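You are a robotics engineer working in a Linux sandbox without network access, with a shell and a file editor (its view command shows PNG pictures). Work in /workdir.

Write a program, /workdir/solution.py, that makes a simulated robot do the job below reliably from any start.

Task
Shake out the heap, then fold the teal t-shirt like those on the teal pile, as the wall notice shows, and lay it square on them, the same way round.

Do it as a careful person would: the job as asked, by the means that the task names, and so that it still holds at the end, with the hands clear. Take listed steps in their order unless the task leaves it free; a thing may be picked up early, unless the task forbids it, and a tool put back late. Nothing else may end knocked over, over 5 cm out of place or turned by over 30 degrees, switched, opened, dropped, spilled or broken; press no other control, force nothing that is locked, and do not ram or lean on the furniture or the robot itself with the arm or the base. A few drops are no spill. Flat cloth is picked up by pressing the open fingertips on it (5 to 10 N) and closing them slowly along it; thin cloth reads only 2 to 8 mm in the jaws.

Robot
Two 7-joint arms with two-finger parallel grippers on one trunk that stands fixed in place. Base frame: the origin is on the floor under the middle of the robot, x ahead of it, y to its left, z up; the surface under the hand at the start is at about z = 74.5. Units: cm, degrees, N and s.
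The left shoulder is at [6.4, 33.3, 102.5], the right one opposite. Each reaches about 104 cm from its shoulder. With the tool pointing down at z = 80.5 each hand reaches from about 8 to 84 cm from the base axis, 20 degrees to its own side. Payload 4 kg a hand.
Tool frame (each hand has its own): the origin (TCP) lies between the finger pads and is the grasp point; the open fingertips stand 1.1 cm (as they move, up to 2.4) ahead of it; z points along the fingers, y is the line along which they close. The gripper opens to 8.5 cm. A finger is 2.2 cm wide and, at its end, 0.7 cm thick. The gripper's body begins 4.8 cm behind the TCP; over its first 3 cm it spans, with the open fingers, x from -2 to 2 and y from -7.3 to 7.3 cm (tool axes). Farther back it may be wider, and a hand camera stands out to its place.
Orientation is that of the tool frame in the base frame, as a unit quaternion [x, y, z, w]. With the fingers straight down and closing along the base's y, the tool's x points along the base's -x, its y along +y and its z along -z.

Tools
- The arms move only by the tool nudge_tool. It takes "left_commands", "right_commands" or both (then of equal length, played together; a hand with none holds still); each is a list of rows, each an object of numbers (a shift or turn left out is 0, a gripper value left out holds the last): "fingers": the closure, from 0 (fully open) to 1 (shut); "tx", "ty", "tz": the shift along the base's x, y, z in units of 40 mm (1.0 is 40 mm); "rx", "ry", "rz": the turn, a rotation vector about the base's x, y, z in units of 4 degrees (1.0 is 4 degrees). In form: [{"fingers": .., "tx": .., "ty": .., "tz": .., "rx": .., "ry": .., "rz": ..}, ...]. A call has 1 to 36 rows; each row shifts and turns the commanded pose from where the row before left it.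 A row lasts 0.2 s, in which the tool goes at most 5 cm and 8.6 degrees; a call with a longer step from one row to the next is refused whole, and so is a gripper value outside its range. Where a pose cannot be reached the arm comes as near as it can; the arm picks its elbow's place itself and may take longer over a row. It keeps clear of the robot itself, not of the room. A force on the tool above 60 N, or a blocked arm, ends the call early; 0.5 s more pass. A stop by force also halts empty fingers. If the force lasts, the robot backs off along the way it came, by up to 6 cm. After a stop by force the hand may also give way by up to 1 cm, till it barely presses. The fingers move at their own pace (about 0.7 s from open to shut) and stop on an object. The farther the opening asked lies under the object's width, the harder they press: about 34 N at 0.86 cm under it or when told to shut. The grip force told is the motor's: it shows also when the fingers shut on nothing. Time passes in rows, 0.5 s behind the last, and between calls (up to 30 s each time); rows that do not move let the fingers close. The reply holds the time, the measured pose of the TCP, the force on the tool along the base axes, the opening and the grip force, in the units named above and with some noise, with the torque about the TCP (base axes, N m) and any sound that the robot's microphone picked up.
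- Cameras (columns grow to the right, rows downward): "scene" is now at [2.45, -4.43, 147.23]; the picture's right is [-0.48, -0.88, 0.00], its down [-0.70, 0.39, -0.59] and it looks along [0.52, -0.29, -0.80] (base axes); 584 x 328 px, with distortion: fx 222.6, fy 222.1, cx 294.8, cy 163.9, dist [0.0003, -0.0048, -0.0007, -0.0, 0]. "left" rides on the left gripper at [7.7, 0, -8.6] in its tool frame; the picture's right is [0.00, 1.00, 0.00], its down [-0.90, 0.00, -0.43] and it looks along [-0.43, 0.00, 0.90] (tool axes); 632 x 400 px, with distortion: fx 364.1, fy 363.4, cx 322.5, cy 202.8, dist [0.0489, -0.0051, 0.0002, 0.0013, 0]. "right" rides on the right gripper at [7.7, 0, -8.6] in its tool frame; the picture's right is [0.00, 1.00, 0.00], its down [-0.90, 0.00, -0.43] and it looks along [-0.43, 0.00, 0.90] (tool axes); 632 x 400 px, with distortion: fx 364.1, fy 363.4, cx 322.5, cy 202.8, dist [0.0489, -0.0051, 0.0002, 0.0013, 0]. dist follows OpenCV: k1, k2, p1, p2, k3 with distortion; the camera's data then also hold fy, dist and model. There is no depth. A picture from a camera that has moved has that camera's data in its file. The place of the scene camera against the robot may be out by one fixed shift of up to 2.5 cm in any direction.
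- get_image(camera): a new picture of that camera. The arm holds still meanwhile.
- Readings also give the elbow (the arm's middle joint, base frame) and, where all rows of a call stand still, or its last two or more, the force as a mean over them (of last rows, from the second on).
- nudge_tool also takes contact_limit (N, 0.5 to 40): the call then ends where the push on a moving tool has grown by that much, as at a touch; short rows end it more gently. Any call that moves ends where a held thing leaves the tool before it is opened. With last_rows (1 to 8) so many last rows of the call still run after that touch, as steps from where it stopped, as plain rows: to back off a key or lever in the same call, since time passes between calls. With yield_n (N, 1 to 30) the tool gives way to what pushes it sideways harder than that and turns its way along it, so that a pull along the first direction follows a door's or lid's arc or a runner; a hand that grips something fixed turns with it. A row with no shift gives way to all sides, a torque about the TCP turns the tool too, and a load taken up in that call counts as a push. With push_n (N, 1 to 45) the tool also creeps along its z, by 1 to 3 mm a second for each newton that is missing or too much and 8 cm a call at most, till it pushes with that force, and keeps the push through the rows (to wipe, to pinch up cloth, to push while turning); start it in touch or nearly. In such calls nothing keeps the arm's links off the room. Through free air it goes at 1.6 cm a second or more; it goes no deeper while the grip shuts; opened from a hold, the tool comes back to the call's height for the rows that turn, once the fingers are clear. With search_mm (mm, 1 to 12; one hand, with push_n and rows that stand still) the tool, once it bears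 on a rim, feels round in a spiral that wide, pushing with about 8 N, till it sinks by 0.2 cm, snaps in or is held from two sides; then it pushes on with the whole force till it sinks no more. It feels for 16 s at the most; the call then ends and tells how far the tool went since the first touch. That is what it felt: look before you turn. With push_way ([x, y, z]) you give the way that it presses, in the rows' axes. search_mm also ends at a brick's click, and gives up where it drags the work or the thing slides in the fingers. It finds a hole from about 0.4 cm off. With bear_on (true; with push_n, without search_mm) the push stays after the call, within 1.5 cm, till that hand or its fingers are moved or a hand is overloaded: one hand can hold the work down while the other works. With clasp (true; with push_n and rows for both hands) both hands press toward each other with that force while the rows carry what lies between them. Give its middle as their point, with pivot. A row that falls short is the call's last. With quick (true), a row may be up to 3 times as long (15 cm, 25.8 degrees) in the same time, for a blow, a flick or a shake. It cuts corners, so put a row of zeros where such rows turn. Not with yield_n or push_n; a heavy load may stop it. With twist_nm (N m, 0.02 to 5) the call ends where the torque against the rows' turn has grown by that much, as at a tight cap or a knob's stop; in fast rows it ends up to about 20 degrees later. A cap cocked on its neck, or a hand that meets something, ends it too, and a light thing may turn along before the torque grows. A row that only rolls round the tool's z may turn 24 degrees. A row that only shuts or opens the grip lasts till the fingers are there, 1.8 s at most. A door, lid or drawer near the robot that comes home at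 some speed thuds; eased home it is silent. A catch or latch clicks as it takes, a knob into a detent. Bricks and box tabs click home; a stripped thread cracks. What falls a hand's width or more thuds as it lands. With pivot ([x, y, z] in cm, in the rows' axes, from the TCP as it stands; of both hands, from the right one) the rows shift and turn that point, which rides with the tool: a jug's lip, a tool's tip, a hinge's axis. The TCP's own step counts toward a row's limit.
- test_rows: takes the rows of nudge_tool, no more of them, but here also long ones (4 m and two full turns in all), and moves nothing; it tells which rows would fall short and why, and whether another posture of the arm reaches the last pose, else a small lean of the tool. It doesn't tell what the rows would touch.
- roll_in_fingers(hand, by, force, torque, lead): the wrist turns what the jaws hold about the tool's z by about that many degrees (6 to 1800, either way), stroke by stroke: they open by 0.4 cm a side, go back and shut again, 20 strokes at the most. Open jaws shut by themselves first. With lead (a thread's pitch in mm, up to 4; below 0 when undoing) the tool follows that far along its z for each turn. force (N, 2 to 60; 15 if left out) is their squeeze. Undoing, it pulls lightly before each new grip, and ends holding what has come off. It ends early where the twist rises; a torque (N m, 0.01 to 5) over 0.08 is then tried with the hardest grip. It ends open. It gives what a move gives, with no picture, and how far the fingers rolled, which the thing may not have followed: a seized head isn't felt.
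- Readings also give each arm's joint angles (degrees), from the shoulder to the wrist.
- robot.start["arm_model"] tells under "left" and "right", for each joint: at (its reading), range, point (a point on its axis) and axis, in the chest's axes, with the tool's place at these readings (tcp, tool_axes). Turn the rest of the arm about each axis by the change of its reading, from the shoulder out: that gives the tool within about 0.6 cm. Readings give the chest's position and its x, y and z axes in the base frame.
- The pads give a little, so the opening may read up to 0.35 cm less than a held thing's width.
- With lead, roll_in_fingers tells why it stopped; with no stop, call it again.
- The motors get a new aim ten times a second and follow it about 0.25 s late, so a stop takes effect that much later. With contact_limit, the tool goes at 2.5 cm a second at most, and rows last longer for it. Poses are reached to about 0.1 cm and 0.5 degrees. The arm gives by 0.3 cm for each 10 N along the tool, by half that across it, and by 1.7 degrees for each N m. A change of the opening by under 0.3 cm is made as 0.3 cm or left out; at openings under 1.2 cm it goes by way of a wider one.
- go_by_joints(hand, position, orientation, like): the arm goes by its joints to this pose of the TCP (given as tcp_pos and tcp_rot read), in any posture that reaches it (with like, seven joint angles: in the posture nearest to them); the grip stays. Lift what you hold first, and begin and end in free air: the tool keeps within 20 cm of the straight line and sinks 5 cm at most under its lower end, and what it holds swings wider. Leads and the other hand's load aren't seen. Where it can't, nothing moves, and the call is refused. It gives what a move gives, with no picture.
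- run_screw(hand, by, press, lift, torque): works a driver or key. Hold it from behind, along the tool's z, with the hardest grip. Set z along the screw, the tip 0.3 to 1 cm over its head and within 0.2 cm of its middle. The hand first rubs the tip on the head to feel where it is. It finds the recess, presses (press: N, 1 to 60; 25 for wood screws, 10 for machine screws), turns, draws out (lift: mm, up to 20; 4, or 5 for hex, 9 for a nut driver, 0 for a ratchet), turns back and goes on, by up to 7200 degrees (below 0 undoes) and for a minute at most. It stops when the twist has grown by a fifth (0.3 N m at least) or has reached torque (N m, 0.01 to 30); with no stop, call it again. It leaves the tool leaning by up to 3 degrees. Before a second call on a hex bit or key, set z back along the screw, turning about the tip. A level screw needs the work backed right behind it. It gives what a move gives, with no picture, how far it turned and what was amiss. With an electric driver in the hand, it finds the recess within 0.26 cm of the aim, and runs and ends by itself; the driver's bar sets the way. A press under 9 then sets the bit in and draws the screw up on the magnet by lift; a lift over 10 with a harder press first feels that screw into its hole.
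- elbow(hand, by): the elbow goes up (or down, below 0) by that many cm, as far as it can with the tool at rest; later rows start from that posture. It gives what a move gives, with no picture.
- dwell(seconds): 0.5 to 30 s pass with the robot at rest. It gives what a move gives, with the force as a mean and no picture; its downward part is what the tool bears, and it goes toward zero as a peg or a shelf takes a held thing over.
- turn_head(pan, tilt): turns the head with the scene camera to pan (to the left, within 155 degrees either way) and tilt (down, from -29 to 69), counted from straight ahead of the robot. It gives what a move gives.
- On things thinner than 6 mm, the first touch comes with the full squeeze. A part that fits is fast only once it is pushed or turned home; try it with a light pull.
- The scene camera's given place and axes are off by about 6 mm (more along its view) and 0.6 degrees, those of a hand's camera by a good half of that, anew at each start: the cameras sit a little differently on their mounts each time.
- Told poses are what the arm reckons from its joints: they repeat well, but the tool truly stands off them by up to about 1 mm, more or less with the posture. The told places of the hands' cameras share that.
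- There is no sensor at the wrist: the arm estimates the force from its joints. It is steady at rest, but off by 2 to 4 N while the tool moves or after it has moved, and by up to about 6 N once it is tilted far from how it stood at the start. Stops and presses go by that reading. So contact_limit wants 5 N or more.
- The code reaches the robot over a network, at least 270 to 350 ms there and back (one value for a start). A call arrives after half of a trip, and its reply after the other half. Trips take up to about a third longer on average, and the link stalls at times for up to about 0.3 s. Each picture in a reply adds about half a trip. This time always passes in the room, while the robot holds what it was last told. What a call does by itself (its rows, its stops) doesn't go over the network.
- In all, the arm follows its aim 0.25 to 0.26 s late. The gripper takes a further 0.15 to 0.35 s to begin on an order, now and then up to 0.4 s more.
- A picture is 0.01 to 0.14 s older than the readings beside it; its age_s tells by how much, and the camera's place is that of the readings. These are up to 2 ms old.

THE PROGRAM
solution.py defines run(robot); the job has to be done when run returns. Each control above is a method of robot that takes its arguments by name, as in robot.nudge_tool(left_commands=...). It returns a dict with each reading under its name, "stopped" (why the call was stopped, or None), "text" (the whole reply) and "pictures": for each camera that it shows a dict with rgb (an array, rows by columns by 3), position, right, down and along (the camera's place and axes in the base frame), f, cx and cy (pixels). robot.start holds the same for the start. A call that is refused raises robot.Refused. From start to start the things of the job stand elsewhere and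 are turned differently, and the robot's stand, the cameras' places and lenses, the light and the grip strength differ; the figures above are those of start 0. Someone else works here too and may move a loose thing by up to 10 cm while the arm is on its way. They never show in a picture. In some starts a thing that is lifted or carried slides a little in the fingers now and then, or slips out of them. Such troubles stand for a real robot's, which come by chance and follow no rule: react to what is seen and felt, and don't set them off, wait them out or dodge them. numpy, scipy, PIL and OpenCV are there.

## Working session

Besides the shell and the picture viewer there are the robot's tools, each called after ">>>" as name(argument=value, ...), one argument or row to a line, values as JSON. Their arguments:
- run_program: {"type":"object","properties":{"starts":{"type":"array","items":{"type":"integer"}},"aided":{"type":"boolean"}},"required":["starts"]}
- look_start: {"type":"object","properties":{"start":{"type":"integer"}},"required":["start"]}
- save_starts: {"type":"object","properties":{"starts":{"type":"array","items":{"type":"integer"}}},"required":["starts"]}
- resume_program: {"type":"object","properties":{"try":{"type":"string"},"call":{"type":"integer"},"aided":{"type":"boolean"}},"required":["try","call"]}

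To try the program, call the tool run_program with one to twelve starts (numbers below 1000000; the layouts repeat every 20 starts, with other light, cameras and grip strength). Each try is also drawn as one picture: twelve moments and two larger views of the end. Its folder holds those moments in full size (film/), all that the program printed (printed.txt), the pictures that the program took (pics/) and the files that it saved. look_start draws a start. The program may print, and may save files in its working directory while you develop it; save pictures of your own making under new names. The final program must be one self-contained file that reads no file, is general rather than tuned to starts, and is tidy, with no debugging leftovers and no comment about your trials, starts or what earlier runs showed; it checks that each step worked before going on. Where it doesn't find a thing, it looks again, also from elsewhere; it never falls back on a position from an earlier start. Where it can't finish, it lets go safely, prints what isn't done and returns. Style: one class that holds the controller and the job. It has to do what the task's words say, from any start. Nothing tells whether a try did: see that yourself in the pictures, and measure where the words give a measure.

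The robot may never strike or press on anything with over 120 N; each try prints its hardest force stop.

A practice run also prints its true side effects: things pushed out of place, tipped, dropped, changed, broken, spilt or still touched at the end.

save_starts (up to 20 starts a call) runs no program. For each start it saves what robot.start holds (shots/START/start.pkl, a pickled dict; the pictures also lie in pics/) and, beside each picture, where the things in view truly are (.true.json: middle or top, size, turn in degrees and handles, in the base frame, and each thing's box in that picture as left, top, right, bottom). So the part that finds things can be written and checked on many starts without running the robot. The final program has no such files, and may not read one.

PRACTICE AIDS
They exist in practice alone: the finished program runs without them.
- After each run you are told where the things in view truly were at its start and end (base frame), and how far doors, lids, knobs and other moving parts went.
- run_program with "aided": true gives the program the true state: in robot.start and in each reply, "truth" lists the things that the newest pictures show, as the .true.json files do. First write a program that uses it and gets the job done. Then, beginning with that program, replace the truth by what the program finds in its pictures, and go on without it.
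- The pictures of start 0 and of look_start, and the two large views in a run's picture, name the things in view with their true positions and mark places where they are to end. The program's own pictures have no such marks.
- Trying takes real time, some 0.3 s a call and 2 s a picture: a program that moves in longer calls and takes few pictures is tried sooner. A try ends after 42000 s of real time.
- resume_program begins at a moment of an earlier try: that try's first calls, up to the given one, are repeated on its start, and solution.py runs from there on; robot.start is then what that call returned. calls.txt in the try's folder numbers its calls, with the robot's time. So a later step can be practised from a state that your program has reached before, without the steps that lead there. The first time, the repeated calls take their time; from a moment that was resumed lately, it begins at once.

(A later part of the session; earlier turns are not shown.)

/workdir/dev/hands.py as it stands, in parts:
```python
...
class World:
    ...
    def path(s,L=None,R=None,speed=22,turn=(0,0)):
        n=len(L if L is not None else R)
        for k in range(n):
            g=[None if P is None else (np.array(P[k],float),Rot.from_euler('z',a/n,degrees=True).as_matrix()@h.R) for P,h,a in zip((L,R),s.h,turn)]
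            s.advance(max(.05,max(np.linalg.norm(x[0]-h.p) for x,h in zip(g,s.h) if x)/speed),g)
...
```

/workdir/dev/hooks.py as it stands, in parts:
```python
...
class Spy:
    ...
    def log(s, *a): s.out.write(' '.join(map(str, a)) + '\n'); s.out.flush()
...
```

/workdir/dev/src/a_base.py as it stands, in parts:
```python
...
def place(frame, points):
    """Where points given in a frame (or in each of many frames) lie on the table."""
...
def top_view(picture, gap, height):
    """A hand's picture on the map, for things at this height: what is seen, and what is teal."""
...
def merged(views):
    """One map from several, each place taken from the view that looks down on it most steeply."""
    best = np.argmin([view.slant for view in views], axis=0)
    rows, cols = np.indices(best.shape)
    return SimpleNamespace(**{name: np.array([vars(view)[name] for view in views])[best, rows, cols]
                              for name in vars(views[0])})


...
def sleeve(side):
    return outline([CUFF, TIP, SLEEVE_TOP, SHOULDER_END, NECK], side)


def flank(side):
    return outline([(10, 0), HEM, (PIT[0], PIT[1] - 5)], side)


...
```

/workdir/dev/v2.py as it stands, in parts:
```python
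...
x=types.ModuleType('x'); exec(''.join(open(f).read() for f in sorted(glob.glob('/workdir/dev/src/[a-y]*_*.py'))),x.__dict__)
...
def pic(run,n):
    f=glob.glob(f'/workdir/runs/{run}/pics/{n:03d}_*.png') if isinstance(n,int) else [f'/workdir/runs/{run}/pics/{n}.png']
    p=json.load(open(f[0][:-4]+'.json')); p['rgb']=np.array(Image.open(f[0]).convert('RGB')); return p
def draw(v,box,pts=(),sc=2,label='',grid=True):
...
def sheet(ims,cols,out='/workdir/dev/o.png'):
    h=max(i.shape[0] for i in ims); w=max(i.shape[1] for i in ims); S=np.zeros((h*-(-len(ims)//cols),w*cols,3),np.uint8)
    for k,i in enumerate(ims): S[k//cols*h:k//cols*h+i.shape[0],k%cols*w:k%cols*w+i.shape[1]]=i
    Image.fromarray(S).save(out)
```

```bash
cd /workdir/dev; cat src/e_pile.py src/f_stack.py src/g_job.py src/z_run.py; cat x27.py hooks.py; cat v2.py seq.py
```

```text
    # ------------------------------------------------------------ the pile

    def find_pile(self, near):
        """Look at the pile from right above it, and note its frame."""
        half = np.array([WIDTH, LENGTH]) / 2
        shape = outline(half * [(-1, .75), (-1, -1), (1, -1), (1, .75)])
        for _ in range(4):
            cloth = patch(self.look(near, PILE_TOP - .6), near, least=300)
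            if cloth is None:
                near = np.array([(near[0] + 30) % 90, 78.])
                continue
            frame, share = fit(cloth, shape, [np.r_[at, turn] for at in (cloth.points.mean(0), near)
                                              for turn in range(-30, 31, 15)])
            if share > .6 and np.linalg.norm(frame[:2] - near) < 9:
                self.pile = frame
                return frame
            near = frame[:2]
        raise RuntimeError("the pile is not in view")

    def push_pile(self, goal):
        """Slide the pile along one arc to a frame, with both open fingertips against a long side."""
        start = self.pile
        turn, chord = goal[2] - start[2], goal[:2] - start[:2]
        way = within(np.r_[0, 0, start[2] + turn / 2], chord)
        side = -np.sign(way[0])
        offset = np.clip((side * WIDTH / 2 * way[1] - 300 * np.radians(turn)) / way[0], -11, 11)
        frames = [np.r_[start[:2] + share * place([0, 0, turn * (share - 1) / 2], chord), start[2] + turn * share]
                  for share in np.linspace(0, 1, 7)]

        def against(frame, clear):
            at = place(frame, [side * (WIDTH / 2 + 1.1 + clear), offset])
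            return stance(R, at, frame[2] + 90, OPEN, .5, pitch=0 if side > 0 else 20, heading=0, firm=True)

        ready = against(start, 3.5)
        self.go({R: [shifted(ready, up=16), ready]}, gaps={R: OPEN})
        self.go({R: against(start, -1)}, step=1.2)
        self.go({R: [against(frame, 0) for frame in frames[1:]]}, step=3)
        self.go({R: against(goal, 3.5)}, step=2)
        self.play()

    def move_pile(self, goal, tolerance):
        """Push the pile until it lies this near to a frame."""
        for _ in range(3):
            self.push_pile(goal)
            miss = within(goal, self.find_pile(goal[:2])[:2])
            if abs(miss[0]) < tolerance:
                return
        raise RuntimeError("the pile did not go where it was pushed")

    # ------------------------------------------------------------ turning over onto the pile

    def find_package(self, near):
        """Look at the folded shirt from above: its frame and size."""
        frame, size = box(self.shirt_in(self.look(near, 1.0), near))
        if abs(size[0] - WIDTH) > 4.5 or abs(size[1] - LENGTH) > 4.5:
            raise RuntimeError("the folded shirt is not the size of those on the pile")
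        return frame, size

    def slide_package(self):
        """Draw the folded shirt to the left under the fingertips of both hands."""
        frame, size = self.find_package(np.array([LAID[0], 66]))
        marks = {L: [5 - size[0] / 2, 4.5 - size[1] / 2], R: [6.5 - size[0] / 2, 24 - size[1] / 2]}
        starts, ends = ({hand: stance(hand, place(f, mark), f[2], 2, .6, pitch=18)
                         for hand, mark in marks.items()} for f in (frame, PACKAGE))
        self.go({hand: [shifted(p, up=10), shifted(p, up=3)] for hand, p in starts.items()}, gaps={L: 2, R: 2})
        self.go(starts, step=1.5)
        self.play()
        self.bear(starts, 8)
        self.go({hand: shifted(p, up=self.poses[hand][2] - starts[hand][2]) for hand, p in ends.items()}, step=3)
        self.go({hand: shifted(p, up=8) for hand, p in ends.items()})

    def fetch_pile(self):
        """Slide the pile up beside the folded shirt, where both hands reach it."""
        frame, size = self.package = self.find_package(PACKAGE[:2])
        self.home = self.find_pile(self.pile[:2])
        for room, tolerance in ((8, 5), (2.2, 1)):
            self.move_pile(np.r_[place(frame, [(size[0] + WIDTH) / 2 + room, 0]), frame[2]], tolerance)

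    def turn_over(self):
        """Take the left edge with both hands and roll the shirt over, onto the pile."""
        frame, size = self.package
        cloth = self.shirt_in(self.look(frame[:2], 1.0), frame[:2])
        marks = {L: FLIP_NEAR - size[1] / 2, R: 25.5 - size[1] / 2}
        grips = {}
        for hand, along in marks.items():
            edge = edge_along(cloth, place(frame, [0, max(along, 3.5 - size[1] / 2)]), frame[2] + 180, 22)
            if edge is None:
                raise RuntimeError("the folded shirt's edge is not in view")
            gap, bite, scoop = FLIP_GRIP[hand]
            grips[hand] = dict(at=place(frame, [within(frame, edge)[0] + bite, along]), closing=frame[2], gap=gap,
                               scoop=scoop, pitch=25, firm=True)
        self.pinch(grips, force=12, rise=1.5, sweep=FLIP_SWEEP * unit(frame[2]))
        self.stacked = True
        paths = {}
        for hand, lean in ((L, (17, 28)), (R, (-35, 0))):
            start = self.poses[hand]
            end = np.r_[place(self.pile, [WIDTH / 2 - FLIP_INSET, marks[hand]]), 0, lean, start[5]]
            paths[hand] = [np.r_[p[:2], height, p[3:]] for share, height in ((.1, 9), (.27, 17), (.6, 19), (.8, 19), (1, FLIP_HEIGHT))
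                           for p in [start + share * (end - start)]]
        self.go(paths, step=4)
        self.release((L, R), self.pile[2], stroke=FLIP_STROKE, gap=FLIP_OPEN)

    def check_stack(self):
        """See that the shirt lies face up and square on the pile."""
        self.look(self.pile[:2], PILE_TOP + 1)

    def return_pile(self):
        """Slide the pile back to where it stood."""
        if self.home is not None:
            self.find_pile(self.pile[:2])
            self.move_pile(self.home, 1.5)
            self.home = None

    # ------------------------------------------------------------ the job

    def let_go(self):
        """Put down on the table what a hand still holds, and lift both hands clear."""
        self.rows = []
        for hand in (L, R):
            self.resync(hand)
        carrier = R if self.holds(R) else L if self.holds(L) else None
        free = [hand for hand in (L, R) if hand != carrier]
        self.creep({hand: max(self.gap(hand), 4.5) for hand in free}, 5)
        self.go({hand: shifted(self.poses[hand], up=max(0, 12 - self.poses[hand][2])) for hand in free})
        if carrier != L:
            self.go({L: self.aside()})
        self.play()
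        if carrier:
            here = self.poses[carrier]
            spot = np.clip(here[:2], (-32, 62), (25 if self.home is None else -26, 72))
            self.go({carrier: [pose(spot, max(here[2], 25), 100, 30), pose(spot, 7, 100, 20)]})
            self.release([carrier], 90, gap=5)
            self.play()
            if carrier == L:
                self.end = spot

    def clear_pile(self):
        """Take the shirt off the pile again, if it lies there."""
        if not self.stacked:
            return
        cloth = patch(self.look(self.pile[:2] - (8, 0), 2), self.pile[:2], least=300)
        if cloth is None:
            raise RuntimeError("the pile is not in view")
        beyond = (np.abs(within(self.pile, cloth.rim)) - (WIDTH / 2, LENGTH / 2)).max(1) * (cloth.rim[:, 1] > NEAR_EDGE + 2)
        if beyond.max() > 8:
            tip = cloth.rim[np.argmax(beyond)]
            grip = dict(at=tip - 3 * unit(outward(cloth, tip)), closing=outward(cloth, tip) + 90, height=.4)
        else:
            grip = dict(at=place(self.pile, [-8, 12]), closing=self.pile[2], height=PILE_TOP + .6)
        self.stacked = False
        self.pinch({R: dict(grip, gap=6)})
        self.go({R: [shifted(self.poses[R], up=25), pose((-34, 70), 70, 130, 75)]})
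        self.play()
        self.let_go()

    def attempt(self, *steps):
        """Take these steps in turn. Returns what went wrong, with the hands free, or None."""
        try:
            for step in steps:
                step()
            return None
        except (RuntimeError, self.robot.Refused) as error:
            trouble = f"{step.__name__.replace('_', ' ')}: {error}"
        for _ in range(2):
            try:
                self.let_go()
                break
            except (RuntimeError, self.robot.Refused):
                continue
        return trouble

    def locate_pile(self):
        self.find_pile(np.array([60, 77.]) if self.pile is None else self.pile[:2])

    def work(self):
        """Do the job, beginning anew from the heap where a step goes wrong."""
        for _ in range(ATTEMPTS):
            trouble = self.attempt(
                self.clear_pile, self.return_pile, self.locate_pile,
                self.hang_and_shake, self.spread_by_the_ends, self.lay_by_a_side,
                self.lay_face_down, self.fold_right_side, self.fold_hem,
                self.slide_package, self.fetch_pile, self.turn_over, self.check_stack)
            if trouble is None:
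                break
            print(f"A step went wrong ({trouble}).")
        else:
            print("Not done: the shirt does not lie neatly folded on the pile.")
        if self.attempt(self.return_pile) and self.attempt(self.return_pile):
            print("Not done: the pile is not back in its place.")


def run(robot):
    ShirtFolder(robot).work()
G={1:(5,2.1,8),2:(5.5,2.35,18),3:(4.5,3.15,2),4:(5,1.5,12)}
BASE=dict(SIDE_Z=(2.2,3.),SIDE_STROKE=4.5,SIDE_OPEN=2.2,TIP_BITE=.9,HEM_END=73,HEM_HEIGHT=7,HEM_STROKE=2.5,HEM_OPEN=3,FLIP_NEAR=2.2,FLIP_SWEEP=0,FLIP_INSET=3,FLIP_HEIGHT=8,FLIP_STROKE=5,FLIP_OPEN=2)
k=start_no()%20
V=dict(BASE); g=1+k%4
V.update(FLIP_GRIP={L:G[g],R:G[g]},FLIP_SWEEP=2*(g==4))
if k%3==1: V.update(TIP_BITE=0)
if k%3==2: V.update(SIDE_Z=(1.6,2.4),TIP_BITE=1.2,SIDE_OPEN=1.6)
if k//4%3==1: V.update(HEM_END=73.7,HEM_HEIGHT=3,HEM_STROKE=3.5,HEM_OPEN=2.2,FLIP_NEAR=6,FLIP_HEIGHT=10.5,FLIP_INSET=4,FLIP_STROKE=4)
if k//4%3==2: V.update(HEM_END=73.5,HEM_HEIGHT=5,HEM_STROKE=3,HEM_OPEN=2.2,FLIP_NEAR=4,FLIP_HEIGHT=6.8,FLIP_INSET=2.5,FLIP_STROKE=5.5)
globals().update(V)
def peek(c):
    pinch,release=c.pinch,c.release
    def p(grips,**k):
        c.log('   grips',[(h[0],np.round(g['at'],1).tolist(),stance(h,**g)[3:].round().tolist()) for h,g in grips.items()]); pinch(grips,**k)
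        if c.step=='turn_over':
            c.go({h:shifted(c.poses[h],(1,0),3) for h in (L,R)}); c.play(); c.robot.get_image(camera=L); c.robot.get_image(camera=R)
    def r(*a,**k):
        if c.step=='turn_over': c.play(); c.robot.get_image(camera=L); c.robot.get_image(camera=R)
        release(*a,**k)
    c.pinch,c.release=p,r
    for s in 'clear_pile return_pile let_go hang_and_shake spread_by_the_ends lay_by_a_side lay_face_down fold_right_side fold_hem slide_package fetch_pile turn_over check_stack'.split():
        def w(f=getattr(c,s),s=s):
            c.log('==',s); c.step=s; f()
            if s=='check_stack':
                c.go({R:shifted(c.poses[R],(10,0),-12)}); c.play(); c.robot.get_image(camera=R); c.go({R:shifted(c.poses[R],(-20,0))}); c.play(); c.robot.get_image(camera=R); c.robot.get_image(camera='scene')
        w.__name__=s; setattr(c,s,w)
def job(c):
    c.log(V); peek(c); c.robot.turn_head(pan=-38,tilt=42); c.work()
def run(robot): dev(robot,job,minutes=175)


# ---- dev hooks
import json, os, sys, time
np.set_printoptions(precision=1, suppress=True, linewidth=190)
DRY = bool(os.environ.get('DRY'))
def start_no():
    try: return int(os.getcwd().split('start')[-1])
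    except Exception: return int(os.environ.get('START', 0))
def tt(p): return (np.asarray(p, float) - ORIGIN) @ AXES.T
class Spy:
    def __init__(s, r):
        s.r = r; s.start = r.start; s.Refused = r.Refused; s.t0 = time.time(); s.out = sys.stdout if DRY else open('log.txt', 'w'); s.n = 0; s.last = r.start; s.slabs = None; s.shirt = None; s.prev = ''; s.limit = None
        s.log('begin', time.strftime('%H:%M:%S'))
    def log(s, *a): s.out.write(' '.join(map(str, a)) + '\n'); s.out.flush()
    def who(s):
        f = sys._getframe(2); o = []
        while f:
            if f.f_code.co_name not in ('play', 'view', 'run', 'dev', '<module>', 'f', 'work') and 'self' in f.f_locals and isinstance(f.f_locals['self'], ShirtFolder): o.append(f.f_code.co_name)
            f = f.f_back
        return '<'.join(o[:2])
    def nudge_tool(s, **k):
        if s.limit and time.time() > s.limit: raise KeyboardInterrupt
        r = s.last = s.r.nudge_tool(**k); s.n += 1; o = f"#{s.n}[{r['t']:.1f}|{time.time()-s.t0:.0f}] {s.who()}({len(k.get('left_commands') or k.get('right_commands'))})"
        for h in (L, R):
            if h + '_commands' in k:
                p = tt(np.array(r[h+'_tcp_pos']) + 2.4 * Rotation.from_quat(r[h+'_tcp_rot']).as_matrix()[:, 2])
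                o += f" {h[0].upper()}{p} F{(AXES@r[h+'_ft_force']).round().astype(int)} g{r[h+'_finger_gap']:.2f}" + (f" q{','.join(str(round(x)) for x in r[h+'_joint angles'])}" if DRY or r['stopped'] or len(k.get(h+'_commands')) > 9 else '')
        for l in r['text'].split('\n'):
            if l and not l.startswith(('t:', 'left_', 'right_', 'chest', 'head pan', 'stops so far', 'taken')) and 'allow a turn' not in l: o += '\n   ! ' + l[:200]
        s.log(o); return r
    def get_image(s, camera):
        r = s.r.get_image(camera=camera); s.n += 1; tr = r.get('truth'); o = ''; sl = []
        for t in (tr['things'] if isinstance(tr, dict) else tr or []):
            if 'own_corners' in t: s.shirt = t; o += f" shirt {tt(t['own_corners']).round(1).tolist()} neck {tt(t['neck'])} open {t['lies_open']} top {t['top_z']-74.5:.1f}"
            elif 'folded' in t['name']: sl.append(np.r_[tt(t['centre']), t['yaw'] + 135])
        if sl: s.slabs = sorted(sl, key=lambda x: -x[2]); o += ' pile ' + ' '.join(str(x[[0, 1, 3]]) for x in s.slabs)
        s.log(f'#{s.n} pic {camera}' + (o if o != s.prev else '')); s.prev = o; return r
    def turn_head(s, **k): s.n += 1; s.last = s.r.turn_head(**k); return s.last
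    def elbow(s, **k):
        s.n += 1; s.last = r = s.r.elbow(**k); s.log(f"#{s.n}[{r['t']:.1f}] elbow {k} q{np.round(r[k['hand']+'_joint angles'])} {r['stopped']}"); return r
    def go_by_joints(s, **k):
        s.n += 1; s.last = r = s.r.go_by_joints(**k); s.log(f"#{s.n}[{r['t']:.1f}] joints {k['hand']} like{np.round(k['like'])} q{np.round(r[k['hand']+'_joint angles'])} {r['stopped']}"); return r
    def dwell(s, **k): s.n += 1; s.last = s.r.dwell(**k); return s.last
def dev(robot, f, minutes=None):
    spy = Spy(robot); c = ShirtFolder(spy); c.log = spy.log; g = globals(); g['print'] = spy.log
    if minutes: spy.limit = time.time() + 60 * minutes
    for name in ('fit', 'box'):
        def wrap(fn=g[name], name=name):
            def w(*a, **k):
                r = fn(*a, **k); spy.log('  ', name, sys._getframe(1).f_code.co_name, r[0], np.round(r[1], 2).tolist()); return r
            return w
        g[name] = wrap()
    try: f(c)
    except RuntimeError as e: spy.log('ERROR', e)
    except KeyboardInterrupt: spy.log('LATE')
    finally: json.dump({k: np.asarray(v).tolist() for k, v in spy.last.items() if 'joint angles' in k or 'gap' in k}, open('end.json', 'w'))
"""viewer for the final-style code: from v2 import *; x = module of src/*"""
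import glob,json,types,os,sys
import numpy as np,cv2
from PIL import Image
x=types.ModuleType('x'); exec(''.join(open(f).read() for f in sorted(glob.glob('/workdir/dev/src/[a-y]*_*.py'))),x.__dict__)
np.set_printoptions(precision=1,suppress=True,linewidth=170)
def pic(run,n):
    f=glob.glob(f'/workdir/runs/{run}/pics/{n:03d}_*.png') if isinstance(n,int) else [f'/workdir/runs/{run}/pics/{n}.png']
    p=json.load(open(f[0][:-4]+'.json')); p['rgb']=np.array(Image.open(f[0]).convert('RGB')); return p
def draw(v,box,pts=(),sc=2,label='',grid=True):
    im=np.where(v.seen[...,None],v.rgb,v.rgb*.4); im=(255*(im/255)**.75).clip(0,255).astype(np.uint8)
    c=lambda p:(np.asarray(p)-x.MAP_CORNER)*x.PIXELS
    (a,b),(d,e)=c((box[0],box[2])).astype(int),c((box[1],box[3])).astype(int); im=cv2.resize(im[b:e,a:d],None,fx=sc,fy=sc,interpolation=cv2.INTER_CUBIC)[::-1].copy()
    q=lambda p:(int((p[0]-box[0])*4*sc+sc/2),int(im.shape[0]-(p[1]-box[2])*4*sc-sc/2))
    if grid:
        for u in range(-60,100,10): cv2.line(im,q((u,box[2])),q((u,box[2]+1)),(0,0,0)); cv2.putText(im,str(u),q((u,box[2]+1)),0,.35,(0,0,0))
        for w in range(40,121,10): cv2.line(im,q((box[0],w)),q((box[0]+1,w)),(0,0,0)); cv2.putText(im,str(w),q((box[0]+1,w)),0,.35,(0,0,0))
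    for k,P in enumerate(pts):
        P=np.atleast_2d(P)
        for p in P: cv2.circle(im,q(p),1 if len(P)>8 else 3,[(255,0,0),(255,255,0),(255,0,255),(255,255,255)][k%4],-1)
    cv2.putText(im,label,(30,12),0,.45,(0,0,160)); return im
def sheet(ims,cols,out='/workdir/dev/o.png'):
    h=max(i.shape[0] for i in ims); w=max(i.shape[1] for i in ims); S=np.zeros((h*-(-len(ims)//cols),w*cols,3),np.uint8)
    for k,i in enumerate(ims): S[k//cols*h:k//cols*h+i.shape[0],k%cols*w:k%cols*w+i.shape[1]]=i
    Image.fromarray(S).save(out)
"""seq.py RUN cols scale [from]: right-hand pictures (+left with L) of a run, cropped"""
import sys,glob,cv2,numpy as np,os
run=glob.glob('/workdir/runs/'+sys.argv[1])[0]; cols=int(sys.argv[2]); sc=float(sys.argv[3]); ns=sys.argv[4:]
fs=[f for n in ns for f in glob.glob(f'{run}/pics/{int(n):03d}_*.png')]
ims=[]
for f in fs:
    a=cv2.imread(f); a=(255*(a/255)**.75).astype(np.uint8); b=np.zeros((400,632,3),np.uint8); b[:a.shape[0],:a.shape[1]]=a
    b=cv2.resize(b,None,fx=sc,fy=sc,interpolation=cv2.INTER_AREA if sc<1 else cv2.INTER_CUBIC); cv2.putText(b,os.path.basename(f)[:-4],(3,14),0,.5,(0,0,200),1); ims.append(b)
ims+=[ims[0]*0]*(-len(ims)%cols)
cv2.imwrite(os.environ.get('O','/workdir/dev/o.png'),np.vstack([np.hstack(ims[i:i+cols]) for i in range(0,len(ims),cols)]))
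```

```bash
cd /workdir; cut -c1-260 runs/027_start10/log.txt | head -90; ls runs/027_start10 runs/027_start10/pics | head -60
```

```text
begin 19:46:08
{'SIDE_Z': (2.2, 3.0), 'SIDE_STROKE': 4.5, 'SIDE_OPEN': 2.2, 'TIP_BITE': 0, 'HEM_END': 73.5, 'HEM_HEIGHT': 5, 'HEM_STROKE': 3, 'HEM_OPEN': 2.2, 'FLIP_NEAR': 4, 'FLIP_SWEEP': 0, 'FLIP_INSET': 2.5, 'FLIP_HEIGHT': 6.8, 'FLIP_STROKE': 5.5, 'FLIP_OPEN': 2, 'FLIP_GR
== clear_pile
== return_pile
#2[7.7|24] look<find_pile(26) L[-34.1  38.   15.9] F[ 0  0 -1] g8.53 q54,33,28,90,-25,48,33 R[60.1 71.  51. ] F[-1 -1  1] g8.53 q-89,29,10,29,-14,100,47
#3 pic right shirt [[-9.5, 83.8, 0.4], [-6.9, 73.3, 0.2], [-21.4, 82.4, 1.2], [-2.8, 81.3, 0.1]] neck [-11.9  63.5   0.5] open 0.12 top 14.4
#4[10.5] joints left like[ 26.  31. -18.  90.  18.  48.  33.] q[37. 31.  1. 89. -4. 45. 16.] None
#5[12.8] joints right like[-99.  29. -18.  29.  18. 100.  47.] q[-99.  30. -20.  28.   6. 100.  40.] None
   fit find_pile [65.3 77.3 13.7] 0.89
== hang_and_shake
#6[17.6|55] look<find_heap(15) R[-10.   69.1  51. ] F[0 0 1] g8.53 q-24,21,-45,46,34,103,-50
#7 pic right
#8[21.0] joints right like[-11.  17. -18.  46.  18. 103. -50.] q[-14.  18. -23.  46.  24. 100. -45.] None
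#9[22.9|68] look<find_heap(1) R[-10.8  67.8  51. ] F[-1  0  0] g8.53
#10 pic right
   grips [('r', [-20.8, 78.7], [0.0, 0.0, 151.0])]
#11[27.1|110] pinch<hang_and_shake(14) R[-20.9  78.8  -0.3] F[0 0 5] g6.05 q-18,66,-30,55,30,65,7
#12[30.4|325] pinch<hang_and_shake(6) R[-20.6  78.7   1.6] F[0 0 1] g0.47
#13[35.4|636] hang_and_shake<attempt(17) R[-36.   68.   79.9] F[1 0 1] g0.47 q-1,15,-31,44,42,48,-27
#14[40.6|903] hang_and_shake<attempt(12) R[-36.   68.   80.1] F[1 1 2] g0.47 q-2,16,-33,43,43,49,-27
#15[47.2|1273] hang_and_shake<attempt(25) L[-31.   51.9  29.9] F[-1  0  0] g8.53 q42,34,2,64,-5,52,6 R[30.9 64.  11.1] F[-1 -1  1] g0.47 q-51,23,16,113,-9,45,18
== spread_by_the_ends
#16 pic left shirt [[-36.2, 60.8, 0.5], [-13.0, 60.8, 1.5], [32.5, 65.3, 10.5], [-21.1, 67.3, 0.1]] neck [10.5 63.9  0.2] open 0.27 top 13.3 pile [65.7 77.9 15. ] [64.9 77.9 12. ]
   grips [('l', [-32.5, 60.8], [-28.0, 17.0, 149.0])]
#17[51.1|1525] pinch<spread_by_the_ends(12) L[-33.4  61.4   0.2] F[ 2 -1  4] g6.55 q60,79,32,30,2,60,-71
#18[53.1|1658] pinch<spread_by_the_ends(6) L[-33.1  61.3   2. ] F[ 0  0 -1] g0.95
== lay_by_a_side
#19[58.5|1983] look<lay_by_a_side(22) L[-34.   59.6  19.5] F[0 0 0] g0.68 q39,43,-3,75,6,20,-5 R[33.2 69.2 20.6] F[-1 -1  1] g0.45 q-69,12,4,110,-16,46,34
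#20[64.5|2326] look<lay_by_a_side(22) L[-34.1  49.    4. ] F[-1  0  0] g0.68 q38,51,-4,77,5,33,-3 R[-1.7 72.1 51. ] F[0 0 1] g8.53 q-20,12,-9,54,12,94,-31
#21 pic right shirt [[-34.6, 51.7, 2.6], [-8.1, 71.9, 0.2], [35.4, 57.9, 1.6], [-14.3, 82.6, 0.1]] neck [20.4 71.3  0.2] open 0.49 top 6.9
   fit lay_by_a_side [-28.3  24.1 -46.1] 0.95
   grips [('r', [-7.8, 80.4], [5.0, 9.0, 59.0])]
#22[68.8|2584] pinch<lay_by_a_side(14) R[-7.7 81.  -0.1] F[ 0 -2  8] g5.55 q-14,52,-2,79,15,45,-73
#23[70.9|2706] pinch<lay_by_a_side(6) R[-7.2 80.9  1.3] F[ 1 -1  1] g1.65 q-15,51,-2,80,14,46,-72
   ! stopped in row 6 (right hand): the held thing left the tool; the commanded pose is now the measured one
#24[72.7|2802] pinch<lay_by_a_side(1) R[-7.5 81.   1.9] F[1 0 1] g0.25
== lay_face_down
#25[79.8|3160] look<find_side(31) L[ 1.6 54.5 15.4] F[ 1  4 -1] g0.68 q65,50,-7,62,16,37,-17 R[ 16.1 101.2  16.6] F[-2 -4  1] g0.25 q-53,44,-19,72,21,36,-17
#26[87.6|3309] look<find_side(31) L[-33.9  37.7  15.8] F[ 1  1 -1] g4.47 q28,32,-14,89,7,45,8 R[-15.6  56.   50.9] F[1 0 1] g8.53 q-4,15,-37,53,31,105,-66
#27 pic right shirt [[16.1, 55.2, 1.8], [-23.1, 47.2, -0.7], [-24.7, 97.4, 0.8], [22.3, 88.5, 1.5]] neck [  7.8 106.    0.2] open 0.75 top 5.0
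#28[90.9|3321] look<find_side(9) R[-12.1  95.8  51. ] F[0 0 1] g8.53
#29 pic right
   fit find_side [-1.3 45.3 -6.4] 0.95
   fit find_side [ -7.6  42.  -14. ] 0.87
   grips [('l', [-22.1, 50.2], [1.0, 10.0, 84.0]), ('r', [-22.1, 99.7], [2.0, 26.0, 86.0])]
#30[95.3|3358] pinch<lay_face_down(14) L[-22.   50.9   0.1] F[-1  0  6] g4.53 q45,62,-9,58,10,51,-4 R[-22.2 100.8   0.3] F[ 1 -1  7] g5.55 q-13,78,-22,26,45,59,-54
#31[98.6|3690] pinch<lay_face_down(6) L[-22.   50.7   1.6] F[-1  1 -1] g0.40 R[-21.9 100.6   1.7] F[-1 -1  1] g0.28
#32[103.8|4291] lay_face_down<attempt(20) L[16.4 56.1 58. ] F[-2  0 -1] g0.40 q77,40,-6,31,20,43,-16 R[ 31.3 102.9  65.9] F[ 0 -1  2] g0.25 q-77,28,-46,45,28,46,-7
#33[108.6|4845] lay_face_down<attempt(19) L[-33.1  56.    3.5] F[-2  0  0] g0.35 q36,60,-9,58,9,42,0 R[-36.1 105.8   5.4] F[1 0 1] g0.25 q-10,80,-22,29,58,31,-48
== fold_right_side
#34[115.9|5180] look<find_side(32) L[-33.8  38.   16. ] F[ 1  1 -1] g2.15 q28,32,-14,89,7,45,7 R[ 2.6 55.1 51.1] F[0 0 1] g8.53 q-51,-13,-33,76,1,94,-28
#35 pic right shirt [[12.6, 49.2, 1.3], [-16.3, 52.6, 1.9], [-19.6, 103.6, 2.5], [24.5, 98.3, 1.1]] neck [ -8.7 113.1   0.3] open 0.77 top 3.9
#36[119.1|5191] look<find_side(9) R[ 4.4 95.  51. ] F[ 1 -1  2] g8.53
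#37 pic right
   fit find_side [-11.   49.4  -4. ] 0.96
   fit find_side [-7.9 47.   0.3] 0.97
== let_go
== let_go
A step went wrong (fold right side: the left side is not folded in).
== clear_pile
== return_pile
#38[124.0|5208] look<find_pile(14) R[65.4 71.4 50.9] F[0 0 2] g8.53 q-108,33,-35,28,14,94,42
#39 pic right
   fit find_pile [65.1 77.2 13. ] 0.9
== hang_and_shake
#40[128.8|5226] look<find_heap(16) R[-10.2  69.   51. ] F[ 2 -1  0] g8.53 q-28,24,-58,46,43,106,-54
#41 pic right
#42[131.8] joints right like[-10.  17. -18.  46.  18. 106. -54.] q[-15.  19. -27.  46.  26. 101. -46.] None
#43[133.1|5242] look<find_heap(2) R[-4.5 73.2 51. ] F[-1  0  1] g8.53
#44 pic right
   grips [('r', [-22.9, 52.6], [-0.0, 0.0, 223.0])]
#45[138.8|5291] pinch<hang_and_shake(21) R[-23.   52.5  -0.3] F[1 0 8] g6.08 q-11,54,-42,96,46,49,36
#46[141.3|5415] pinch<hang_and_shake(6) R[-22.6  52.7   1.5] F[ 0 -1  0] g0.25 q-12,52,-44,96,44,51,38
   ! stopped in row 6 (right hand): the held thing left the tool; the commanded pose is now the measured one
#47[142.3|5474] pinch<hang_and_shake(1) R[-22.7  52.7   1.8] F[ 0 -1  0] g0.25
#48[147.9|5752] hang_and_shake<attempt(20) R[-35.9  68.   80. ] F[0 0 1] g0.25 q-5,16,-38,44,46,49,-28
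#49[153.7|6001] hang_and_shake<attempt(12) R[-36.   68.1  80. ] F[ 2 -1  2] g0.25 q-5,17,-39,43,47,50,-28
#50[159.8|6329] hang_and_shake<attempt(25) L[-31.  52.  30.] F[ 0  1 -1] g8.53 q35,34,-12,63,8,53,-1 R[31.  64.  11.1] F[ 0 -1  0] g0.25 q-56,23,10,113,-5,45,14
== spread_by_the_ends
#51 pic left shirt [[12.9, 63.9, 0.2], [26.0, 63.5, 11.5], [-12.2, 69.1, 0.8], [-34.5, 60.8, 0.4]] neck [-23.3  68.5   0.5] open 0.31 top 13.5 pile [65.7 77.9 15. ] [64.9 77.9 12. ]
   grips [('l', [-32.3, 63.1], [-30.0, 22.0, 143.0])]
#52[163.7|6566] pinch<spread_by_the_ends(12) L[-33.   63.8   0.3] F[1 1 5] g6.55 q59,79,22,30,17,55,-74
#53[165.7|6692] pinch<spread_by_the_ends(6) L[-33.   63.7   2. ] F[ 0  0 -1] g0.53
== lay_by_a_side
#54[171.2|7007] look<lay_by_a_side(22) L[-34.   56.8  15.9] F[0 0 0] g0.45 q34,45,-12,76,20,25,-16 R[32.9 66.2 17. ] F[-1  0  0] g0.25 q-74,14,-5,113,-7,43,22
#55[176.4|7289] look<lay_by_a_side(21) L[-34.   49.1   4.1] F[ 0  1 -1] g0.45 q32,51,-14,78,19,33,-13 R[-2.  71.9 50.9] F[1 0 1] g8.47 q-29,14,-24,53,18,96,-34
#56 pic right shirt [[8.6, 73.6, 0.6], [26.5, 52.3, 4.4], [8.8, 79.7, 0.1], [-33.9, 48.1, 3.2]] neck [-25.   75.4   0.2] open 0.56 top 6.5
   fit lay_by_a_side [-10.6  20.8 -23.4] 0.67
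   grips [('r', [-13.4, 80.7], [1.0, 10.0, 82.0])]
#57[180.7|7518] pinch<lay_by_a_side(14) R[-13.4  81.5   0.1] F[ 0 -1  9] g5.55 q-18,55,-15,74,27,47,-61
runs/027_start10:
calls.txt
end.json
film
film.png
log.txt
pics
printed.txt
solution.py

runs/027_start10/pics:
000_left.json
000_left.png
000_right.json
000_right.png
000_scene.json
000_scene.png
004_right.json
004_right.png
009_right.json
009_right.png
013_right.json
013_right.png
024_left.json
024_left.png
032_right.json
032_right.png
041_right.json
041_right.png
043_right.json
043_right.png
052_right.json
052_right.png
054_right.json
054_right.png
057_right.json
057_right.png
059_right.json
059_right.png
063_right.json
063_right.png
073_left.json
073_left.png
079_right.json
079_right.png
086_right.json
086_right.png
088_right.json
088_right.png
092_right.json
092_right.png
095_right.json
095_right.png
099_right.json
099_right.png
106_left.json
106_left.png
113_right.json
113_right.png
```

```bash
cd /workdir/dev; cat > st.py <<'E'
"""st.py: groups of pictures per step.  groups(run) -> list of (step, attempt, [file numbers], lines)"""
from v2 import *
import re
def groups(run):
    fs=sorted(f for f in glob.glob(f'/workdir/runs/{run}/pics/*.png') if not os.path.basename(f).startswith('000'))
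    out=[];k=0;step=None;att=0;cur=None
    for l in open(f'/workdir/runs/{run}/log.txt'):
        if l.startswith('== '):
            step=l.split()[1]; cur=None
            if step=='hang_and_shake': att+=1
        elif re.match(r'#\d+ pic',l):
            if k>=len(fs): break
            n=os.path.basename(fs[k])[:-4];k+=1
            if cur is None: cur=types.SimpleNamespace(step=step,att=att,pics=[],fits=[],lines=[],grips=[],run=run); out.append(cur)
            cur.pics.append(n); cur.lines.append(l)
        elif l.startswith('   fit') or l.startswith('   box'):
            if out: out[-1].fits.append(l.strip())
        elif l.startswith('   grips'):
            if out: out[-1].grips+= [g[1] for g in eval(l[9:])]
            cur=None
        elif 'pinch' in l or 'push' in l: cur=None
    return out
def view(g,h=.4): return x.merged([x.top_view(pic(g.run,n),8.5,h) for n in g.pics if 'scene' not in n])
def frames(g): return [np.array(re.search(r'\[([^\]]*)\]',f).group(1).split(),float) for f in g.fits]
E
cat > t1.py <<'E'
from st import *
step=sys.argv[1]; runs=sys.argv[2:]; ims=[]
for r in runs:
    for g in groups(r):
        if g.step==step:
            side=-1 if step!='fold_right_side' else 1
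            pts=[]
            F=frames(g)
            if step in('lay_face_down','fold_right_side') and len(F)>=2: pts=[x.place(F[0],x.flank(side)[0]),x.place(F[1],x.sleeve(side)[0])]
            if step=='lay_by_a_side' and F: pts=[x.place(F[0],x.sleeve(-1)[0])]
            if g.grips: pts.append(np.array(g.grips))
            ims.append(draw(view(g),(-48,48,40,120),pts,sc=1,label=f"{r[9:]}.{g.att} "+' '.join(f.split()[-1] for f in g.fits)))
sheet(ims[int(os.environ.get('A',0)):int(os.environ.get('B',20))],4); print(len(ims))
E
python3 t1.py lay_face_down 027_start{4..15}
```

```text
24
```

View /workdir/dev/o.png

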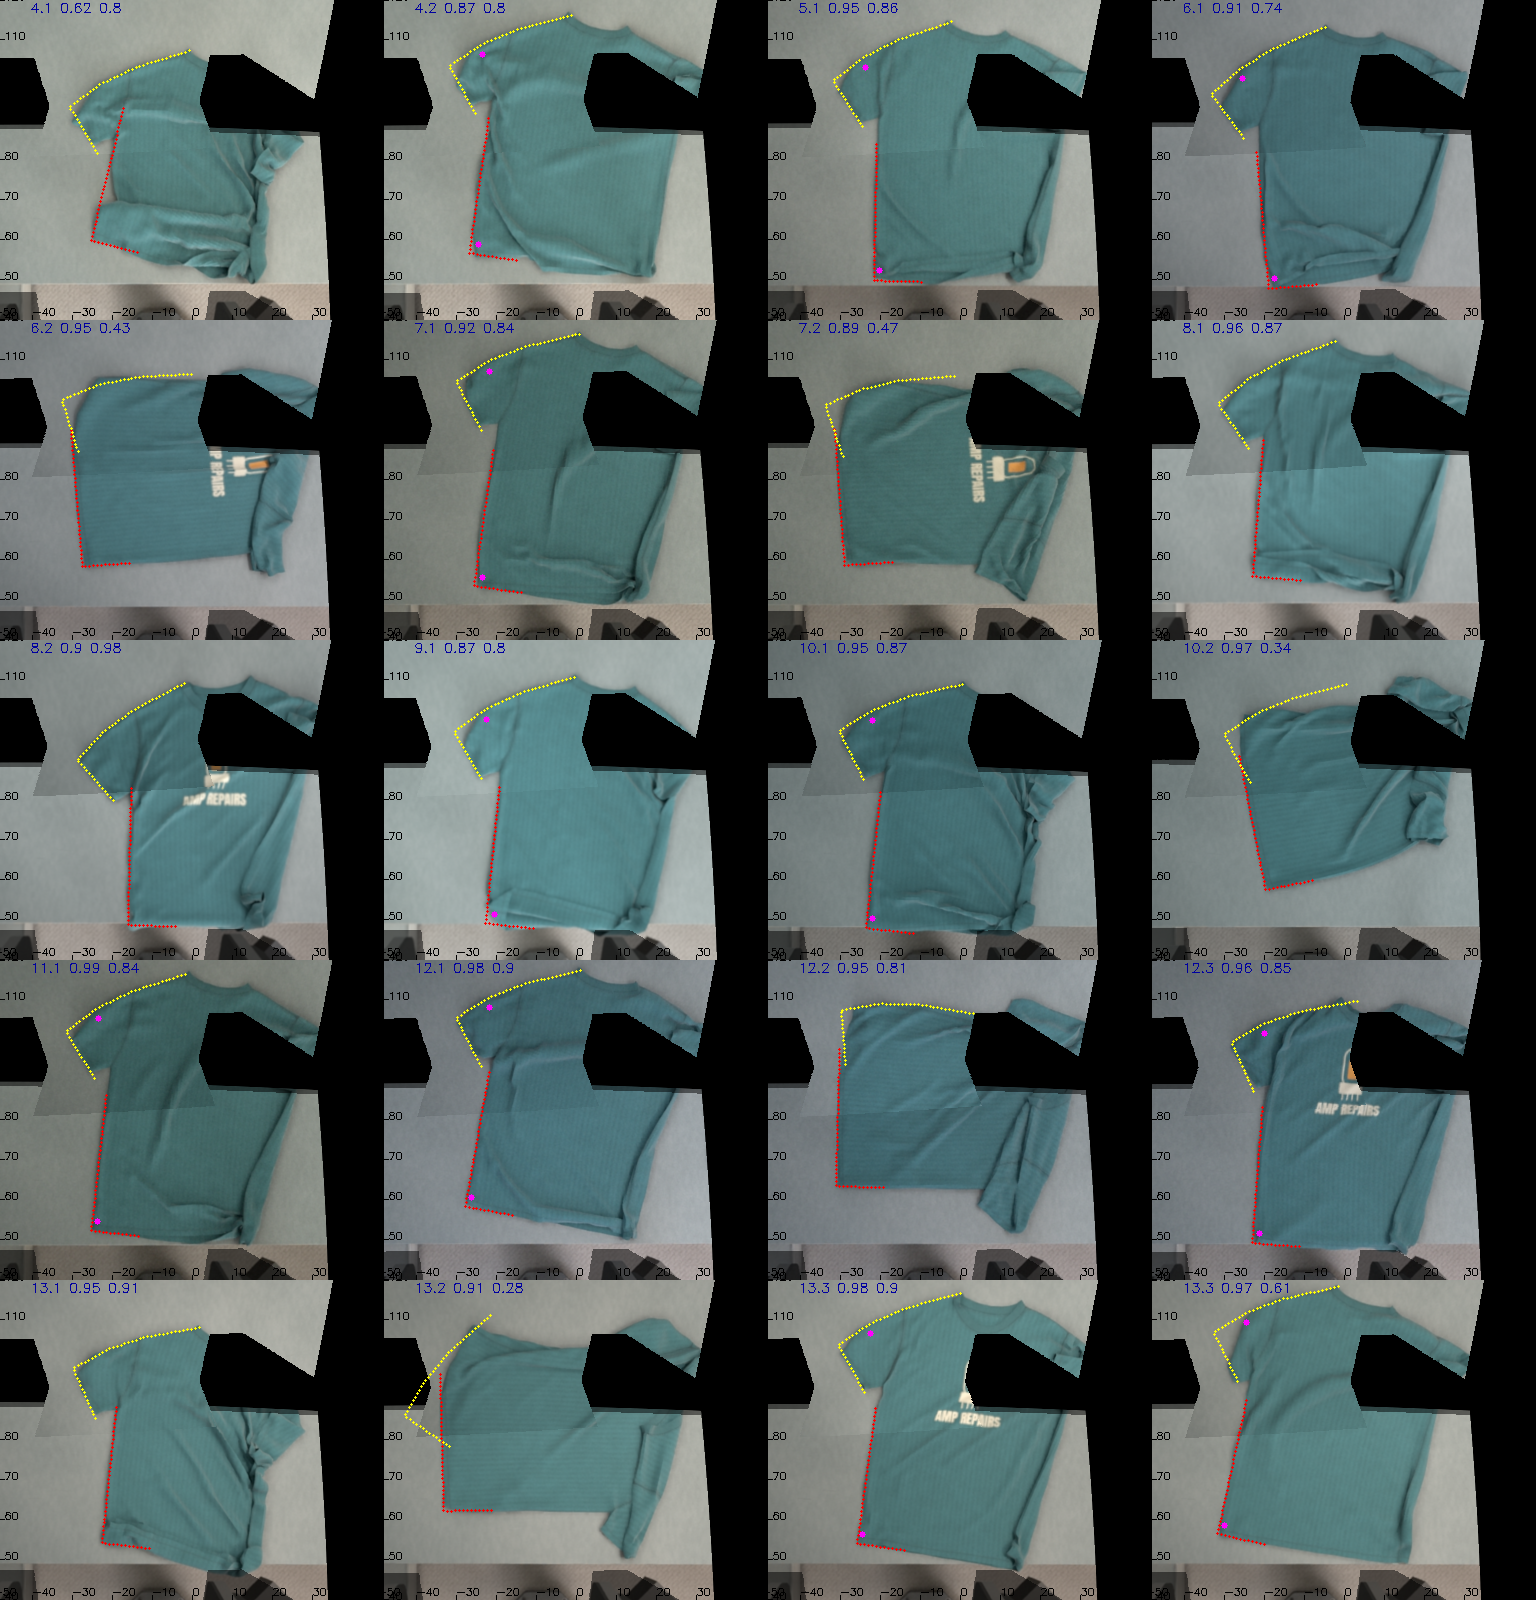

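```bash
cd /workdir/dev; python3 t1.py fold_right_side 027_start{4..15}; for s in {4..15}; do echo $s; grep -A6 "== fold_right_side" ../runs/027_start$s/log.txt | grep -E "pic right shirt|fit" | cut -c1-170; done
```

```text
10
4
#58 pic right shirt [[11.7, 55.4, 0.2], [-17.7, 52.5, 1.8], [-16.5, 102.3, 3.3], [22.1, 100.4, 2.2]] neck [-10.3 114.3   0.2] open 0.73 top 4.9
   fit find_side [-11.1  52.8  -2.8] 0.86
5
#32 pic right shirt [[11.0, 50.5, 1.1], [-14.8, 55.3, 2.1], [-22.3, 106.2, 4.3], [24.1, 102.6, 1.6]] neck [-10.  113.3   0.2] open 0.76 top 4.4
   fit find_side [-11.   51.   -2.7] 0.96
6
#35 pic right shirt [[11.7, 51.1, 0.2], [-15.7, 54.6, 1.6], [-19.4, 101.1, 0.9], [25.3, 103.8, 0.9]] neck [ -9.6 116.    0.2] open 0.79 top 4.6
   fit find_side [-10.3  51.9  -3.7] 0.98
   fit find_side [-1.9 49.6  7. ] 0.97
7
#35 pic right shirt [[8.6, 48.4, 0.1], [-13.5, 53.8, 2.2], [-19.7, 104.5, 2.0], [24.1, 99.5, 1.0]] neck [ -9.7 113.6   0.2] open 0.76 top 4.7
   fit find_side [-11.6  50.4  -4.8] 0.92
   fit find_side [-6.7 48.7  2.2] 0.95
8
9
#34 pic right shirt [[7.4, 48.1, 1.5], [-16.0, 57.1, 1.1], [-18.5, 102.8, 1.5], [24.0, 97.9, 1.0]] neck [ -9.8 113.5   0.2] open 0.74 top 3.4
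   fit find_side [-12.8  49.8  -4.1] 0.96
   fit find_side [-8.5 47.3  0.6] 0.99
10
#35 pic right shirt [[12.6, 49.2, 1.3], [-16.3, 52.6, 1.9], [-19.6, 103.6, 2.5], [24.5, 98.3, 1.1]] neck [ -8.7 113.1   0.3] open 0.77 top 3.9
   fit find_side [-11.   49.4  -4. ] 0.96
   fit find_side [-7.9 47.   0.3] 0.97
11
#36 pic right shirt [[11.7, 49.3, 0.2], [-15.2, 54.2, 1.9], [-14.4, 102.8, 1.0], [24.0, 101.4, 0.7]] neck [ -9.1 115.6   0.2] open 0.78 top 3.4
   fit find_side [-10.7  50.7  -3.6] 0.98
   fit find_side [-4.2 49.1  5. ] 0.96
12
#37 pic right shirt [[11.3, 49.1, 1.1], [-16.7, 53.9, 2.2], [-24.5, 106.6, 3.8], [25.7, 99.8, 1.5]] neck [ -7.8 115.    0.2] open 0.79 top 6.0
   fit find_side [-10.4  50.6  -5.4] 0.98
   fit find_side [-5.2 49.   2.7] 0.98
13
14
#32 pic right shirt [[11.0, 50.7, 0.2], [-14.1, 52.4, 2.6], [-20.9, 107.1, 2.0], [23.4, 101.2, 1.0]] neck [-10.6 114.8   0.2] open 0.75 top 3.5
   fit find_side [-11.3  51.4  -3.3] 0.94
15
#34 pic right shirt [[10.3, 48.0, 0.1], [-15.6, 55.4, 2.1], [-18.5, 102.0, 1.1], [25.2, 98.9, 0.7]] neck [ -7.8 115.5   0.2] open 0.8 top 4.1
   fit find_side [-11.7  50.4  -6. ] 0.98
```

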